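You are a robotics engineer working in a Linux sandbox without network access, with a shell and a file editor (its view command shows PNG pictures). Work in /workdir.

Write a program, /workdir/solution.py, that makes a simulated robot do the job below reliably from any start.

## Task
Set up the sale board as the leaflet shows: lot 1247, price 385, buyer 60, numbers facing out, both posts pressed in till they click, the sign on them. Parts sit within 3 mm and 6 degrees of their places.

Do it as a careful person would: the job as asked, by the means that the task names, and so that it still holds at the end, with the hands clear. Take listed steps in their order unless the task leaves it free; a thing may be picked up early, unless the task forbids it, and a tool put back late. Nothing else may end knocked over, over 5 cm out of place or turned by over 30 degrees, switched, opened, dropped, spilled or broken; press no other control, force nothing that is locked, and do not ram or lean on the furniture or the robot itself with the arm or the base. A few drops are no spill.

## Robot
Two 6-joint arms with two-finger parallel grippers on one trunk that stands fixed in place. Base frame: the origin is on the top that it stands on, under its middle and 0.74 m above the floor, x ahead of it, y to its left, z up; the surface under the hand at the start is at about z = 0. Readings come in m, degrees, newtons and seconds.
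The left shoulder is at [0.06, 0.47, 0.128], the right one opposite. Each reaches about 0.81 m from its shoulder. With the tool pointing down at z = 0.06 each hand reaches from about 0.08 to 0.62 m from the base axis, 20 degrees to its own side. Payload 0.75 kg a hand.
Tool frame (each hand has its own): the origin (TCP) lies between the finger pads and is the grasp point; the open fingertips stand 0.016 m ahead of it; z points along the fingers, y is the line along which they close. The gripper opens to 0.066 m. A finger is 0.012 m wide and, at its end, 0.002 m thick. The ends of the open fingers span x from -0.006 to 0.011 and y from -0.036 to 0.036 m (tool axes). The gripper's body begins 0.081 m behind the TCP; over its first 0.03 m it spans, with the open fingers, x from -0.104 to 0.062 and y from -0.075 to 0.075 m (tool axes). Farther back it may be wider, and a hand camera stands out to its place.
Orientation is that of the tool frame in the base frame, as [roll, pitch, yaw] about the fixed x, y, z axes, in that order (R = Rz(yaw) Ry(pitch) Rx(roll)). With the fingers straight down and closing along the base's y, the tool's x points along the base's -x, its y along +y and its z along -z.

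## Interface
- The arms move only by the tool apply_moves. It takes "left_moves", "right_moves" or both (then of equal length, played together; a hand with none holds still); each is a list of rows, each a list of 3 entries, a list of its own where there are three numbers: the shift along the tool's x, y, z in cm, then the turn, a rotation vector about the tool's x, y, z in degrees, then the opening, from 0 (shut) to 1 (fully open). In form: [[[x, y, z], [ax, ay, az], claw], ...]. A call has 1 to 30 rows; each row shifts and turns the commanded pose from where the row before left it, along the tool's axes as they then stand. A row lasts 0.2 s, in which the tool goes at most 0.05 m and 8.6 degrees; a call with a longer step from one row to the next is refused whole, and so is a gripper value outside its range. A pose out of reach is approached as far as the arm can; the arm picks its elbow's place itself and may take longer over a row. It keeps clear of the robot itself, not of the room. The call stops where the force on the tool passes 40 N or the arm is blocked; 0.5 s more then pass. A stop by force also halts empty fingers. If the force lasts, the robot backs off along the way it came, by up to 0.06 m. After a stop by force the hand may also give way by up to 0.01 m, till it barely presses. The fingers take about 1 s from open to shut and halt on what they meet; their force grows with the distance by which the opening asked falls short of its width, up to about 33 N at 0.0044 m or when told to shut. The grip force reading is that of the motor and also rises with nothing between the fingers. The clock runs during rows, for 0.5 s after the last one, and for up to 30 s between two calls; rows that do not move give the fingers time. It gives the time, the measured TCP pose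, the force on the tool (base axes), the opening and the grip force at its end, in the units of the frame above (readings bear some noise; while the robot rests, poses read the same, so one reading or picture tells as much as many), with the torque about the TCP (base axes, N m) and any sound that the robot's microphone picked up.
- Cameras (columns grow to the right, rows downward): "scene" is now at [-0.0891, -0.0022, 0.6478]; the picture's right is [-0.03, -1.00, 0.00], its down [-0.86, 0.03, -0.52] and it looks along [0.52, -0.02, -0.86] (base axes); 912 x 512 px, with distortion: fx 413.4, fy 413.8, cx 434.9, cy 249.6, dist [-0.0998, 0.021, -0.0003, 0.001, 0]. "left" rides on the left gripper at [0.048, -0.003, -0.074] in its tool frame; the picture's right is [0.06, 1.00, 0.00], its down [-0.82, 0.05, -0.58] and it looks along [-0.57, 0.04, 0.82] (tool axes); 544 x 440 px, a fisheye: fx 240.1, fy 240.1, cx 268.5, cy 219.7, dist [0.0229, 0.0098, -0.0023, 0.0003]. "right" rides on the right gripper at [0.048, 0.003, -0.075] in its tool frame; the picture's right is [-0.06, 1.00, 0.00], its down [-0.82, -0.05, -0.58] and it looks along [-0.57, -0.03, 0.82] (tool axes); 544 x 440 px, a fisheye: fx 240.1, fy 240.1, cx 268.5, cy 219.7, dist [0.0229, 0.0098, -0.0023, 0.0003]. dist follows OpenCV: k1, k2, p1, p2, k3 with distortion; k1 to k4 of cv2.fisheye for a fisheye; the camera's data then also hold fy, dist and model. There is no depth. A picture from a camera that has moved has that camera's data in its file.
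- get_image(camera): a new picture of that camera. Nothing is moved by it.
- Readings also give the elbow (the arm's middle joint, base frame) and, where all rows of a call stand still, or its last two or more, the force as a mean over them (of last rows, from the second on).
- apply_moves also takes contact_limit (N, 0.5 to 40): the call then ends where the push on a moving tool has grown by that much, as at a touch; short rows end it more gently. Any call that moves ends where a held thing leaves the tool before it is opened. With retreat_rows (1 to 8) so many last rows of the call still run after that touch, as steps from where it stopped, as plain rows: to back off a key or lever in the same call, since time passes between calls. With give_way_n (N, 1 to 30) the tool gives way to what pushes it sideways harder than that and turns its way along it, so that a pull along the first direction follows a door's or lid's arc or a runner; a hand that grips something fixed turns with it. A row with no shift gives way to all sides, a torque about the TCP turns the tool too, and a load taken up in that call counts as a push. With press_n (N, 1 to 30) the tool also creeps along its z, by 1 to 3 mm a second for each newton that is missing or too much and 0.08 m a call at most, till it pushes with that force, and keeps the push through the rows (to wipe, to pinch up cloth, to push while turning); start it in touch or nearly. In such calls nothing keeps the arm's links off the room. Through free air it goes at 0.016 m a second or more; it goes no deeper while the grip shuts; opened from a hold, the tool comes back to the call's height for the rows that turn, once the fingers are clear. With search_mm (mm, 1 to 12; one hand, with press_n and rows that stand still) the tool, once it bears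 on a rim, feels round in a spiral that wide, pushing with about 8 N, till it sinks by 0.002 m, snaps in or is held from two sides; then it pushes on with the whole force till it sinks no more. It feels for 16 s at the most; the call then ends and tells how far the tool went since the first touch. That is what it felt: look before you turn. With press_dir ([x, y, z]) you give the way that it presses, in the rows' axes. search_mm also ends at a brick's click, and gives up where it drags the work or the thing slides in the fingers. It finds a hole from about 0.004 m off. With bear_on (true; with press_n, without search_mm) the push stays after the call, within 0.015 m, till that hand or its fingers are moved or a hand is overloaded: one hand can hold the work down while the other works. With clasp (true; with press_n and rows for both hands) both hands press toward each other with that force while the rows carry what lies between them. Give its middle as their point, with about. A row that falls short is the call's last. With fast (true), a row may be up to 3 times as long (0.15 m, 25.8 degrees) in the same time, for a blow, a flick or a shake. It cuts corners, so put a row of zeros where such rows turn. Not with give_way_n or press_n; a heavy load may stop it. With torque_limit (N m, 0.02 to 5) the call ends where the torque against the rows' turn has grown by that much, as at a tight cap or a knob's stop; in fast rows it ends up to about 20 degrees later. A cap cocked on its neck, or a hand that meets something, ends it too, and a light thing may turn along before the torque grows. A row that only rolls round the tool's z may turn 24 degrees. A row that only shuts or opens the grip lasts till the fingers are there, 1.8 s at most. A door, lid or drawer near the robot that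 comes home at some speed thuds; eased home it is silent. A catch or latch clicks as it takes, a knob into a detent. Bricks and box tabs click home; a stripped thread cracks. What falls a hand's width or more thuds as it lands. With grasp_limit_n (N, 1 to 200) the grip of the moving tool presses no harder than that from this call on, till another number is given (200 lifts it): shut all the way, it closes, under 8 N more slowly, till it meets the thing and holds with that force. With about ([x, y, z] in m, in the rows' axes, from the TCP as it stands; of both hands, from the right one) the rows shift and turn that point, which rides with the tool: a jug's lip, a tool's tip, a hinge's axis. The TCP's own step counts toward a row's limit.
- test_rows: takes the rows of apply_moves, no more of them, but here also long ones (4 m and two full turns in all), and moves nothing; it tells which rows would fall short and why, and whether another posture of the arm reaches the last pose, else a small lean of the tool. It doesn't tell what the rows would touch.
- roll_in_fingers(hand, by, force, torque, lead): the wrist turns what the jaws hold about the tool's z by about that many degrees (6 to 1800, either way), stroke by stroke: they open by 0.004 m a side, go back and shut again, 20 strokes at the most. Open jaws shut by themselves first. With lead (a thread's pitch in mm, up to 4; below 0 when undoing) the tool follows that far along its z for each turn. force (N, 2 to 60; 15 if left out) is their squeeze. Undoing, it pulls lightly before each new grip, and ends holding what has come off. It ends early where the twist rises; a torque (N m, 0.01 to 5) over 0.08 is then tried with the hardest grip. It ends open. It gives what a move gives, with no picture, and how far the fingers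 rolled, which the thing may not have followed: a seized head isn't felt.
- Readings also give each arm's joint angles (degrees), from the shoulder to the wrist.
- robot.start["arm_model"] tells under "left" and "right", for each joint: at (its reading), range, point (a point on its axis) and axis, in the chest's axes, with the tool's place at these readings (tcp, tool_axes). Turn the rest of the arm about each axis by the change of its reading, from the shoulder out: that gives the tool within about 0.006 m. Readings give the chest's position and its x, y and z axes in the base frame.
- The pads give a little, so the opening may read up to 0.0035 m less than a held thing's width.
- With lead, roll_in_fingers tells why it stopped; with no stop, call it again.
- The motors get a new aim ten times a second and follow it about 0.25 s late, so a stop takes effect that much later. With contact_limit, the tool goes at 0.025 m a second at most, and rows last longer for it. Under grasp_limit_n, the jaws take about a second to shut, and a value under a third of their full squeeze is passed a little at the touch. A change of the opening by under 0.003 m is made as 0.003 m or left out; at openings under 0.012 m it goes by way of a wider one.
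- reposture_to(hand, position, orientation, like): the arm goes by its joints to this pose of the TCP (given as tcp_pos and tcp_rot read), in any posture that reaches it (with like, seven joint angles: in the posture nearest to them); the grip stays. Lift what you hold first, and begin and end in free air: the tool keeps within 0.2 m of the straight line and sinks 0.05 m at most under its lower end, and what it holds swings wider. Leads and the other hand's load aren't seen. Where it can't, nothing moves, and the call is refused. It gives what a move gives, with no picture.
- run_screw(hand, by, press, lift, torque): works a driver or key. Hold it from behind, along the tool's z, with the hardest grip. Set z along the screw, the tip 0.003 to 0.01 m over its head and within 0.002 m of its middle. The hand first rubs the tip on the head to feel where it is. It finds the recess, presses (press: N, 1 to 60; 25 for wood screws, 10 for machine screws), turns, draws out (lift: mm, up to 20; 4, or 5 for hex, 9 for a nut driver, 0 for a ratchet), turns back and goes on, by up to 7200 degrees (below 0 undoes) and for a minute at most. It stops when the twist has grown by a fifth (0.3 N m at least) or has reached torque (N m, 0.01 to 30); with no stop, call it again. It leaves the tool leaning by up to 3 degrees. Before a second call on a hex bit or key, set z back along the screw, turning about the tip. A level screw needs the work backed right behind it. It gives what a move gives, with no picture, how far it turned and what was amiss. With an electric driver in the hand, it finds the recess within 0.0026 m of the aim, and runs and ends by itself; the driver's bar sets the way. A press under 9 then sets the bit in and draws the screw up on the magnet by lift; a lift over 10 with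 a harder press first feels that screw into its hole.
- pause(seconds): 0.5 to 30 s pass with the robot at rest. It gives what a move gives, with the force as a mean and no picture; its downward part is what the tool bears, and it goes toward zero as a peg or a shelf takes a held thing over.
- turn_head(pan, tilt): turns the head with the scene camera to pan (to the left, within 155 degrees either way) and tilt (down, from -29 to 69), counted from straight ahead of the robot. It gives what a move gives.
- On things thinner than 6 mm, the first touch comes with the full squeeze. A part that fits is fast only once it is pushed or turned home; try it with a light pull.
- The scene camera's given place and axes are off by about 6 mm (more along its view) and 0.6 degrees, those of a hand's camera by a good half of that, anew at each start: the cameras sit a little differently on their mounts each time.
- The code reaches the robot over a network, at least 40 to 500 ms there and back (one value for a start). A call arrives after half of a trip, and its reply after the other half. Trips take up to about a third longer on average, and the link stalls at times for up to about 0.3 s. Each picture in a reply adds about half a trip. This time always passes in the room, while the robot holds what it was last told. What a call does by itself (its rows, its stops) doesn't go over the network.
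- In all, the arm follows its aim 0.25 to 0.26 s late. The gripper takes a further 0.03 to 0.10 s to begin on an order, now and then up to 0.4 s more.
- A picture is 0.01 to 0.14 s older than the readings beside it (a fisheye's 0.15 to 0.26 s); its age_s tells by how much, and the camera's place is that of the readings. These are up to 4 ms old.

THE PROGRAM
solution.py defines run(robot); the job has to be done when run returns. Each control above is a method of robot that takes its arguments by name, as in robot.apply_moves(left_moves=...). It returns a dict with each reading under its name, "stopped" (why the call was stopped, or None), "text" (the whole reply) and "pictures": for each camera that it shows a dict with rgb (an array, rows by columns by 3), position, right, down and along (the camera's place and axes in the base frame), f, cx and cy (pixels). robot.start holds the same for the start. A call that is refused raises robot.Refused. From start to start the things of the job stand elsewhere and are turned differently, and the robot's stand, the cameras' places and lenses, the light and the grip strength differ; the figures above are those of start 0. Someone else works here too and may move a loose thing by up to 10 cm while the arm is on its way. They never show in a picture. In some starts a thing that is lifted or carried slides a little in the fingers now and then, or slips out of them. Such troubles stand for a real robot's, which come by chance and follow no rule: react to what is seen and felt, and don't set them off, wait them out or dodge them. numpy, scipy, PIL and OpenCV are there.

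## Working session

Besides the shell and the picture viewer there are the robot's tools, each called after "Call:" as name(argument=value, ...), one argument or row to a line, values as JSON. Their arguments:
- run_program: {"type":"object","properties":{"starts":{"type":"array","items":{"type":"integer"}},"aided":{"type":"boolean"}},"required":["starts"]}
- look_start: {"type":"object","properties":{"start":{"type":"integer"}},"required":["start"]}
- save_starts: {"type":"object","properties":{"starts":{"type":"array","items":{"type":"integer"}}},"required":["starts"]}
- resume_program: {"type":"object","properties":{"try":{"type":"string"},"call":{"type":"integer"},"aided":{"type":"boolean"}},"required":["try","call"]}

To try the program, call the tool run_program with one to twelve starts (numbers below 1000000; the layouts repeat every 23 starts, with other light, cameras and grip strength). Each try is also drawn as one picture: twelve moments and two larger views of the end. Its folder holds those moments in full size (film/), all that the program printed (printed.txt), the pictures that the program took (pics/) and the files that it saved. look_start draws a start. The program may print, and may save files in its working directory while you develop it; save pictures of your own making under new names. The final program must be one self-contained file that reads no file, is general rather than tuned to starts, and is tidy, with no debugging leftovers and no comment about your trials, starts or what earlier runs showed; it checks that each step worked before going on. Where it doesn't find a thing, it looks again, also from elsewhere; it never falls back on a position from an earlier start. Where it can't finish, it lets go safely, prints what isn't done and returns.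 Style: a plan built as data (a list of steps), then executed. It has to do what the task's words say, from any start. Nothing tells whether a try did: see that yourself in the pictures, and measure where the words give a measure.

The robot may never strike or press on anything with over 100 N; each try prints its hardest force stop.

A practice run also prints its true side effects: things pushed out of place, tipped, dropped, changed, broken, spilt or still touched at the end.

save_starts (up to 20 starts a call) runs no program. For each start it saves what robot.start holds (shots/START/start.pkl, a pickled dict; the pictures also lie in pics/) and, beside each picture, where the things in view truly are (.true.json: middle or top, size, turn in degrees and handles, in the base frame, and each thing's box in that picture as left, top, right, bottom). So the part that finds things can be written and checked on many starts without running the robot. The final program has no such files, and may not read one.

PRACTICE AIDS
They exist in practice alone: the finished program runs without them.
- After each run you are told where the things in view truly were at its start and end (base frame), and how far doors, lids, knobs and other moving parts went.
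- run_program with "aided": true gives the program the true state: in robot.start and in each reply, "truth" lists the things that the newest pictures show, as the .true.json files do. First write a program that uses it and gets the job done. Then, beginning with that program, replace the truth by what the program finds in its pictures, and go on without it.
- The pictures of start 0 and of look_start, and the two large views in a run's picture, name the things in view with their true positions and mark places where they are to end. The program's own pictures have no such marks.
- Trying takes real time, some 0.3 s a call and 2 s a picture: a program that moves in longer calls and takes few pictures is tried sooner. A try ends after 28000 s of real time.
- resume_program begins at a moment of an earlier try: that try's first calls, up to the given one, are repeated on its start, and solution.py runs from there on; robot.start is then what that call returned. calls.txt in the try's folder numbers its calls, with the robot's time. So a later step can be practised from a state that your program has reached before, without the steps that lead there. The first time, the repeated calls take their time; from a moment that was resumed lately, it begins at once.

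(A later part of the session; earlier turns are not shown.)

View /workdir/dev/v.png

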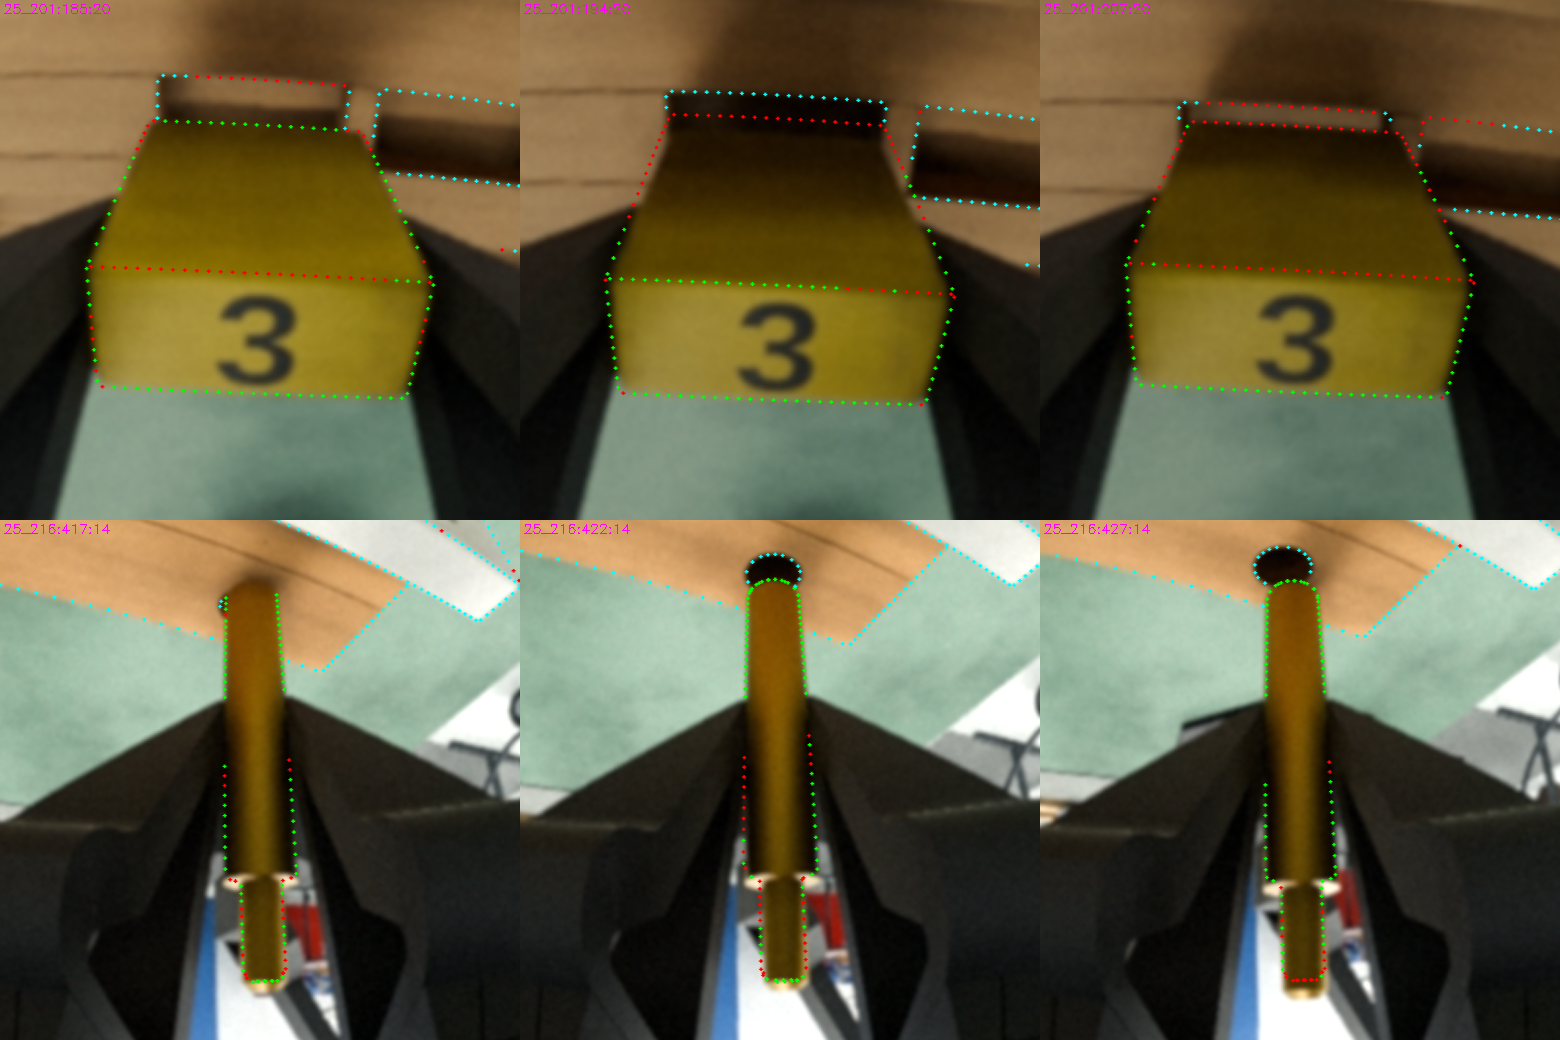

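```bash
cd /workdir; wc -l src/*
```

```text
   129 src/10_geometry.py
   168 src/20_shapes.py
   283 src/30_view.py
    55 src/35_digits.py
   356 src/40_belief.py
   101 src/60_paths.py
   222 src/65_planner.py
   160 src/70_arms.py
   450 src/80_job.py
  1924 total
```

```bash
cd /workdir; cat src/80_job.py
```

```text
# ---------------------------------------------------------------- the job

# A step: a thing of some kind goes by that depth into its seat on the board, turned any of those ways.
Step = namedtuple('Step', 'name kind digit seat turns depth')
ROWS = (('lot', 'white', '1247'), ('price', 'yellow', '385'), ('buyer', 'blue', '60'))
PLAN = ([Step(f'the {digit} of the {title}', paint, digit, seat, [0], POCKET_DEPTH * MM)
         for title, paint, number in ROWS for digit, seat in zip(number, SEATS['board'][paint])]
        + [Step(f'the {side} post', 'post', None, seat, range(0, 360, 15), POST_DEPTH * MM)
           for side, seat in zip(('left', 'right'), SEATS['board']['post'])]
        + [Step('the sign', 'sign', None, SEATS['board']['sign'][0], [0, 180], (POST_LENGTH - POST_SHOULDER) * MM)])
ENTRY_ROOM = dict(post=.8 * MM, sign=1.5 * MM, **dict.fromkeys(DIGITS, 1.1 * MM))
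# The touches on a seat: how far the hand aims past the rim, how far the thing must then have sunk, and the stride.
TOUCHES = (4 * MM, MM, MM), (7.5 * MM, 3.5 * MM, SLOW)
ENTRY_TRIES = 6
SURE = 6
MOST_MISHAPS = 2
MOST_EFFORT = 30


class Job:
    def __init__(self, robot):
        self.robot, self.belief = robot, Belief(robot.start)
        self.arms, self.placed, self.clicked = Arms(robot, self.belief), {}, set()
        self.view, self.aim, self.surveyed, self.mishaps = None, None, False, 0

    # ---- looking

    def look(self, camera):
        belief = self.belief
        self.view = View(camera, self.robot.get_image(camera=camera)['pictures'][camera], belief.balances, belief.mat)
        if belief.mat is None:
            belief.learn_mat(self.view)
        before_look(self, camera)  #dev
        seen = belief.observe(self.view)
        audit(self, camera, seen)  #dev
        return seen

    def step_back(self):
        """Takes the hands out of the way and looks at the whole table."""
        for hand in HANDS:
            self.arms.park(hand)
        self.look('scene')

    def survey(self):
        """Looks at the table with every camera, which also shows the errors of both arms."""
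        belief = self.belief
        if belief.mat is None:
            for hand in HANDS:
                self.arms.draw_in(hand)
            self.look('scene')
        for hand in HANDS:
            spots = [belief.where(thing)[:3, 3] + thing.shape.high * UP for thing in belief.things]
            self.look_from_near(np.array(spots), UP, .25, .2, [hand])
        self.hunt(belief.stock)
        self.surveyed = True

    def look_from_near(self, spots, normals, close, lowest=.12, hands=HANDS):
        options = stations(self.belief, hands, spots, normals, close, lowest)
        if not options:
            raise Trouble('there is no place to look from')
        hand, q = options[0]
        self.arms.park(HANDS[1 - HANDS.index(hand)])
        self.arms.travel(hand, q)
        return self.look(hand)

    def hunt(self, things):
        """Looks over the mat with the hands' cameras, first where the head can't see, till the things are found."""
        belief = self.belief
        spots = RANDOM.uniform(belief.mat.min(0) + .02 * UP, belief.mat.max(0) + .02 * UP, (400, 3))
        spots = spots[Solids(belief.bodies()).distance(spots) > .01]
        eye = belief.eye(self.view, belief.x)[:3, 3]
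        hidden = Solids(belief.bodies()).cast(eye, unit(spots - eye))[0] < norm(spots - eye)
        spots = np.vstack([spots[::3], spots[hidden]])
        for _ in range(10):
            if all(thing.known for thing in things) or len(spots) < 3:
                break
            self.look_from_near(spots, UP, .3, .22)
            toward = spots - self.view.eye[:3, 3]
            clear = Solids(belief.bodies()).cast(self.view.eye[:3, 3], unit(toward))[0] > norm(toward)
            spots = spots[~(clear & self.view.holds(self.view.project(spots), 40) & (norm(toward) < .45))]

    def inspect(self, blocks):
        """Looks closely at blocks, most of all at the faces that have been read least well."""
        keys = [(block, k, n) for block in blocks for k, n in np.ndindex(len(TURNOVERS), len(PRINTS))]
        faces = np.array([self.belief.where(block) @ TURNOVERS[k] @ PRINTS[n][0] for block, k, n in keys])
        needs = np.array([RANDOM.uniform(4, 8) / (8 + block.prints.get((k, n), (0, 0))[0]) for block, k, n in keys])
        self.look_from_near(faces[:, :3, 3], faces[:, :3, 2] * needs[:, None], .1)

    def expect(self, hand, places):
        """Looks with a hand's camera and makes sure that things show, each near the place it was planned for."""
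        seen = self.look(hand)
        self.check_place(self.belief.board, None)
        for thing, planned in places.items():
            if thing not in seen and not (thing.snug and thing.parent in seen):
                if thing.found and thing.parent not in HANDS:
                    self.belief.lose(thing)
                raise Trouble(f'the {thing.name} does not show where it should')
            self.check_place(thing, planned)

    def check_place(self, thing, planned):
        corners = np.vstack(thing.shape.corners)
        if not thing.known or planned is not None and norm(apply(self.belief.where(thing) - planned, corners)).max() > .018:
            raise Trouble(f'the {thing.name} has moved')

    # ---- choosing

    def reading(self, thing):
        """A block's likeliest digit and turnover."""
        for digit in DIGITS.get(thing.kind, ()):
            block, turnover, _, _ = self.belief.identify(thing.kind, digit)
            if block is thing:
                return digit, turnover
        return None, thing.odds().max(1).argmax() if thing.kind in DIGITS else 0

    def turnover(self, thing):
        """The pose, in a thing's frame, of the frame in which it stands upright and faces front."""
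        return TURNOVERS[self.reading(thing)[1]]

    def seats(self, step, thing):
        """The poses on the board that a step allows a thing."""
        return list(step.seat @ turn(2, np.array(step.turns) * DEG) @ inv(self.turnover(thing)))

    def sits(self, step, thing):
        """Whether a thing is down in the seat of a step; from then on it is known to be there."""
        belief, seats = self.belief, np.array(self.seats(step, thing))
        errors = apply(inv(belief.where(belief.board)) @ belief.where(thing) - seats, np.vstack(thing.shape.corners))
        errors = (abs(errors) / (5 * MM, 5 * MM, 3 * MM)).max((1, 2))
        if thing.parent in HANDS or errors.min() > 1:
            return False
        if not thing.snug:
            belief.hand_over(thing, belief.board)
            belief.insist(lambda x: inv(belief.where(belief.board, x) @ seats[errors.argmin()]) @ belief.where(thing, x),
                          seated(thing.shape))
            thing.snug = True
        return True

    def candidates(self, step):
        """The things that can serve for a step; it looks till it is sure of them."""
        belief = self.belief
        wanted = [belief.board] + [thing for thing in belief.stock if thing.kind == step.kind]
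        for attempt in range(7):
            if step.digit and belief.board.known and belief.all(step.kind):
                block, _, odds, rival = belief.identify(step.kind, step.digit)
                if block and odds > SURE:
                    return [block]
                if block and (rival or attempt % 2) or all(thing.known for thing in wanted):
                    self.inspect({block, rival} - {None})
                    continue
            elif all(thing.known for thing in wanted):
                return wanted[1:]
            self.hunt(wanted)
        raise Trouble(f'{step.name} was not found')

    def done(self, step):
        thing = self.placed.get(step.name)
        if not (thing and thing.known and thing.snug):
            thing = self.placed[step.name] = next((thing for thing in self.candidates(step) if self.sits(step, thing)), None)
        return thing is not None and (thing.kind != 'post' or thing in self.clicked)

    def plan(self, thing, step, keep_clear=()):
        """The next leg for a thing: toward a step's seat or, with no step, aside."""
        upright = inv(self.turnover(thing))
        goals = [self.belief.where(self.belief.board) @ seat for seat in self.seats(step, thing)] if step else []
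        standing, _, *lying = resting_poses(thing.shape)
        leg = plan_leg(self.belief, thing, goals, np.array([standing]) @ upright, keep_clear)
        if not leg and (self.belief.where(thing) @ inv(upright))[2, 2] < .9:
            leg = plan_leg(self.belief, thing, goals, np.array([standing] * 3 + lying) @ upright, keep_clear)
        return leg

    def helpful_drag(self, step, things, cost):
        """A pull on the board that makes a step of that cost cheaper, pull included, or None."""
        belief, board = self.belief, self.belief.board
        spare, start = belief.identify('yellow', '9')[0], board.relative
        movable = [other for other in belief.things
                   if other.kind in LIGHT and not other.parent and other is not spare and self.plan(other, None)]
        drags = plan_drags(belief, np.array([later.seat[:3, 3] for later in PLAN[PLAN.index(step):]]), movable)
        totals = []
        for drag in drags:
            board.relative = drag.path[-1]
            legs = [self.plan(thing, step) for thing in things]
            totals.append(4 + drag.cost + min(leg.cost if leg else 99 for leg in legs))
        board.relative = start
        note('drags', cost, [(len(d.path), len(d.blockers), round(t, 1)) for d, t in zip(drags, totals)])  #dev
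        return drags[np.argmin(totals)] if min(totals, default=np.inf) < cost else None

    # ---- handling

    def home_in(self, hand, target, places, tolerance):
        """Goes to a pose that depends on what is seen, and looks, till the tool is there."""
        for tries in range(6):
            note('home', tries, (target() - self.belief.where(hand))[:3, 3] / MM, round(self.arms.miss(hand, target()) / MM, 2))  #dev
            if self.arms.miss(hand, target()) < tolerance + max(tries - 1, 0) ** 2 * .2 * MM:
                return
            self.arms.reach(hand, target(), .8 * tolerance)
            self.expect(hand, places)
        raise Trouble(f'the {hand} hand does not get to its place')

    def seize(self, thing, hand, grip):
        """Shuts a hand on a thing."""
        belief, arms = self.belief, self.arms
        places, reading = {thing: belief.where(thing)}, self.reading(thing)
        self.aim = hand, places[thing] @ grip.open
        arms.travel(hand, inverse(hand, places[thing] @ grip.open @ BACK), grip.span + TAKING_ROOM)
        self.expect(hand, places)
        if self.reading(thing) != reading:
            raise Trouble(f'the {thing.name} reads otherwise from near')
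        self.home_in(hand, lambda: belief.where(thing) @ grip.open @ BACK, places, 3 * MM)
        try:
            self.home_in(hand, lambda: belief.where(thing) @ grip.open, places, 2.2 * MM)
            arms.open_to(hand, 0)
            note('shut', thing.kind, round(belief.openings[hand] / MM, 1), 'for', grip.width / MM)  #dev
            if abs(belief.openings[hand] + MM - grip.width) > 3.5 * MM + .4 * abs(grip.span - grip.width):
                raise Trouble(f'the grip on the {thing.name} has the wrong width')
        except Trouble:
            self.let_go(hand, grip.span)
            raise

    def let_go(self, hand, width):
        self.arms.open_to(hand, width + LEAVING_ROOM)
        self.arms.line(hand, self.belief.where(hand) @ BACK, BRISK, free=False)

    def lift(self, hand):
        self.arms.line(hand, LIFT @ self.belief.where(hand), BRISK, free=False)

    def get_clear(self):
        """After a slip or a knock: opens a hand that should be empty, raises it and looks."""
        while self.arms.startled:
            hand, held = self.arms.startled.pop(), self.belief.held
            if not held or held.parent != hand:
                self.arms.open_to(hand, max(self.belief.openings[hand], self.arms.grasp + TAKING_ROOM))
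            if np.isfinite(awkwardness(hand, self.belief.where(hand)[None], 3 * DEG)):
                self.lift(hand)
            self.look(hand)

    def take(self, thing, hand, grip):
        belief = self.belief
        self.seize(thing, hand, grip)
        self.clicked.discard(thing)
        self.mishaps = 0
        belief.hand_over(thing, hand)
        thing.relative, self.arms.grasp = thing.relative @ grip.open @ inv(grip.shut), grip.width
        belief.loosen(thing, spread(.7, 3, .7, 3, .4, 4) * (1 + grip.cost / 2), belief.where(hand) @ pose(PAD))
        belief.insist(lambda x: pose(-PAD) @ inv(belief.where(hand, x)) @ belief.where(thing, x) @ grip.shut @ pose(PAD),
                      spread(20, .3, 20, .4, 20, .6 * (1 + 3 * grip.cost)))
        self.lift(hand)

    def enter(self, thing, tool, depth, places):
        """Starts a held thing into a seat; tool gives the hand's pose for a height over the seat's floor.
        It touches lightly first, or a miss would turn the thing in the fingers; the later tries cast about."""
        belief, arms, hand, room = self.belief, self.arms, thing.parent, ENTRY_ROOM[thing.kind]
        for misses in range(ENTRY_TRIES):
            aside = pose(RANDOM.normal(0, room * (misses > 2), 3) * (1, 1, 0))
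            if misses:
                arms.line(hand, aside @ tool(depth + 5 * MM), free=False)
                self.expect(hand, places)
            if thing.kind == 'sign':
                belief.loosen(thing, spread(3, 0, 0, 0, 0, 0), belief.where(thing))
                self.look('scene')
            self.home_in(hand, lambda: aside @ tool(depth + 4 * MM), places, room)
            for reach, least, stride in TOUCHES:
                arms.line(hand, aside @ tool(depth - reach), stride, free=False)
                sunk = (tool(depth) - belief.where(hand))[2, 3]
                note('entered' if sunk < least or reach > .005 else 'touched', round(sunk / MM, 1), np.round((belief.where(hand) - tool(0))[:2, 3] / MM, 1))  #dev
                if sunk < least:
                    break
            else:
                return
        self.mishaps += 1
        raise Trouble(f'the {thing.name} does not find its seat')

    def put(self, thing, parent, seat, depth):
        """Sets a held thing into a seat of that depth, or onto the table (parent None), if need be unseen."""
        belief, arms, hand = self.belief, self.arms, thing.parent
        held = {thing: None} if parent or self.mishaps < MOST_MISHAPS else {}
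        places = {**held, parent: belief.where(parent)} if parent else held

        def tool(height):
            return shift(z=height) @ belief.where(parent) @ seat @ inv(thing.relative)

        def lower(newtons):
            """Bears down on the seat's floor; gives the height that is left."""
            arms.line(hand, shift(z=(tool(0) - belief.where(hand))[2, 3]) @ belief.where(hand), free=False,
                      push=-newtons * UP)
            note('lowered to', round((belief.where(hand) - tool(0))[2, 3] / MM, 1), newtons, np.round(arms.reply[hand + '_wrist_force']))  #dev
            return (belief.where(hand) - tool(0))[2, 3]

        self.aim = hand, tool(0)
        for short in (.12, 0)[parent is None:]:
            arms.travel(hand, inverse(hand, tool(LIFT[2, 3])), short=short)
            belief.loosen(thing, spread(.3, .3, 2.5, .2, .2, .2) + spread(0, 0, 0, 1, 1, 0) * (thing.kind == 'sign'))
            self.expect(hand, held if short else places)
            for what, planned in places.items():
                self.check_place(what, planned)
        if not np.isfinite(awkwardness(hand, tool(0)[None], 2 * DEG)):
            raise Trouble(f'the {thing.name} has turned in the fingers')
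        self.home_in(hand, lambda: tool(LIFT[2, 3]), places, 5 * MM)
        arms.sounds = ''
        try:
            if depth:
                self.enter(thing, tool, depth, places)
                if lower(3) > 2 * MM and lower(9) > depth / 2:
                    belief.loosen(thing, spread(2, .3, 3, .3, 6, .3), belief.where(hand) @ pose(PAD))
                    raise Trouble(f'the {thing.name} does not go in')
            else:
                self.home_in(hand, lambda: tool(5 * MM), places, 4 * MM)
                lower(1.5)
        except Trouble:
            self.lift(hand)
            raise
        if parent:
            belief.loosen(parent, on_table(.4, .15))
            belief.set(thing, parent, seat, seated(thing.shape))
        else:
            belief.hand_over(thing, None)
            belief.loosen(thing, spread(1.5, 1.5, 3, 1.5, 1.5, 1.5))
            belief.insist(lambda x: inv(seat) @ belief.where(thing, x), spread(50, 50, .2, .15, .15, 50))
        self.let_go(hand, belief.openings[hand])
        if thing.kind == 'post' and 'snap' in arms.sounds:
            self.clicked.add(thing)
        self.expect(hand, {thing: None})
        note('put', thing.kind, untwist(inv(seat) @ thing.relative) * np.repeat([1000, 1 / DEG], 3), thing.fit and (thing.fit.count, round(thing.fit.edges, 2)))  #dev

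    def press(self, post, hand, grip):
        """Takes a post by its pin and bears down on its shoulder, harder and harder till it clicks."""
        belief, arms = self.belief, self.arms
        self.seize(post, hand, grip)
        over_shoulder = apply(inv(belief.where(post)) @ belief.where(hand), FINGER_PIECES[0])[:, 2].min() - POST_SHOULDER * MM
        on_shoulder, arms.sounds = shift(z=-over_shoulder) @ belief.where(hand), ''
        for newtons in (12, 20, 26, 32, 38):
            reply = arms.line(hand, on_shoulder, free=False, push=-newtons * UP)
            note('pressed', newtons, (belief.where(hand) - on_shoulder)[:3, 3] / MM, np.round(reply[hand + '_wrist_force']))  #dev
            if 'snap' in arms.sounds or reply['stopped']:
                break
        arms.line(hand, shift(z=MM) @ belief.where(hand), free=False)
        self.let_go(hand, grip.width)
        belief.loosen(post, spread(.3, .3, 1, .5, .5, 1))
        belief.loosen(belief.board, on_table(.7, .3))
        if 'snap' not in arms.sounds:
            raise Trouble('the post has not clicked')
        self.clicked.add(post)

    def drag(self, hand, grip, path):
        belief, board = self.belief, self.belief.board
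        self.seize(board, hand, grip)
        way = np.array(path[1:]) @ inv(path[0]) @ belief.where(hand)
        self.arms.follow(hand, inverse(hand, way), .01, free=False)
        self.arms.line(hand, belief.where(hand), free=False)
        reached = norm(way[:, :3, 3] - belief.where(hand)[:3, 3]).argmin()
        belief.set(board, None, path[1 + reached], on_table(8, 4))
        self.let_go(hand, grip.width + 8 * MM)
        self.look(hand)
        note('dragged', len(path) - 1, reached + 1, untwist(inv(path[1 + reached]) @ belief.where(board)) * np.repeat([1000, 1 / DEG], 3))  #dev

    def move(self, thing, step, leg, keep_clear=()):
        """Carries out one leg. Once the thing is in the hand, the leg is planned anew for the grip as it is."""
        if leg and leg.stops is None:
            return self.press(thing, leg.hand, leg.grip)
        if leg and thing.parent not in HANDS:
            thing.stops = leg.stops
            self.take(thing, leg.hand, leg.grip)
            leg = self.plan(thing, step, keep_clear)
        if not leg:
            raise Trouble(f'there is no way on for the {thing.name}')
        thing.stops = leg.stops[1:]
        if leg.stops:
            return self.put(thing, None, leg.stops[0], 0)
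        return self.put(thing, self.belief.board, self.seats(step, thing)[leg.goal], step.depth)

    # ---- the whole

    def advance(self, step):
        """Does one move toward a step: with its thing, or to bring the board within reach."""
        belief, held = self.belief, self.belief.held
        things = [thing for thing in self.candidates(step) if thing not in self.clicked]
        for hand in HANDS:
            self.arms.park(hand)
        seat = Solids([(SHAPES[step.kind], belief.where(belief.board) @ step.seat)])
        for other in belief.things:
            if other.kind in LIGHT and not (held or other.snug and other not in things) and seat.distance(
                    apply(belief.where(other), other.shape.outline)).min() < 2 * MM:
                if other not in things:
                    return self.move(other, None, self.plan(other, None))
                things = [other]
        legs = {thing: plan_press(belief, thing) if self.sits(step, thing) else self.plan(thing, step)
                for thing in things if held in (None, thing)}
        thing = min(filter(legs.get, legs), key=lambda thing: legs[thing].cost, default=None)
        if held and (not thing or self.mishaps >= MOST_MISHAPS):
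            if (aside := self.plan(held, None)) or not thing:
                return self.move(held, None, aside)
        if not held and (not thing or legs[thing].cost > 18):
            if drag := self.helpful_drag(step, things, legs[thing].cost if thing else np.inf):
                if not drag.blockers:
                    return self.drag(drag.hand, drag.grip, drag.path)
                lane = [(BOARD, T) for T in drag.path[::-2]]
                note('clearing', len(drag.blockers))  #dev
                return self.move(drag.blockers[0], None, self.plan(drag.blockers[0], None, lane), lane)
        if not thing:
            raise Trouble(f'{step.name} is out of reach')
        return self.move(thing, step, legs[thing])

    def work(self):
        """Looks, and works at the first step that is not done, till none is left or one goes on failing.
        Gives the steps from that one on."""
        efforts, left = Counter(), PLAN
        while left and efforts[left[0].name] < MOST_EFFORT:
            self.aim = None
            try:
                self.get_clear()
                if not self.surveyed:
                    self.survey()
                self.step_back()
                left = PLAN
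                while left and self.done(left[0]):
                    left = left[1:]
                if left:
                    note('=====', left[0].name)  #dev
                    efforts[left[0].name] += 1
                    self.advance(left[0])
            except (Trouble, self.robot.Refused) as trouble:
                print(f'At {left[0].name}: {trouble}.')
                note('TROUBLE', trouble)  #dev
                efforts[left[0].name] += 2
                self.mishaps += 1
                if self.aim:
                    self.belief.snags.append(self.aim)
        return left

    def withdraw(self):
        """Sets down what is still held, and takes the hands away."""
        belief = self.belief
        for _ in range(3):
            with contextlib.suppress(Trouble, self.robot.Refused):
                if belief.held:
                    self.move(belief.held, None, self.plan(belief.held, None))
        with contextlib.suppress(Trouble, self.robot.Refused):
            if held := belief.held:
                hand, lowest = held.parent, apply(belief.where(held), held.shape.outline)[:, 2].min()
                self.arms.line(hand, shift(z=-lowest) @ belief.where(hand), free=False, contact_limit=15)
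                belief.hand_over(held, None)
                self.let_go(hand, belief.openings[hand])
        for hand in HANDS:
            with contextlib.suppress(Trouble, self.robot.Refused):
                self.arms.park(hand)


def run(robot):
    job = Job(robot)
    left = job.work()
    job.withdraw()
    print('Not done: ' + ', '.join(step.name for step in left) + '.' if left else 'The sale board is set up.')
```

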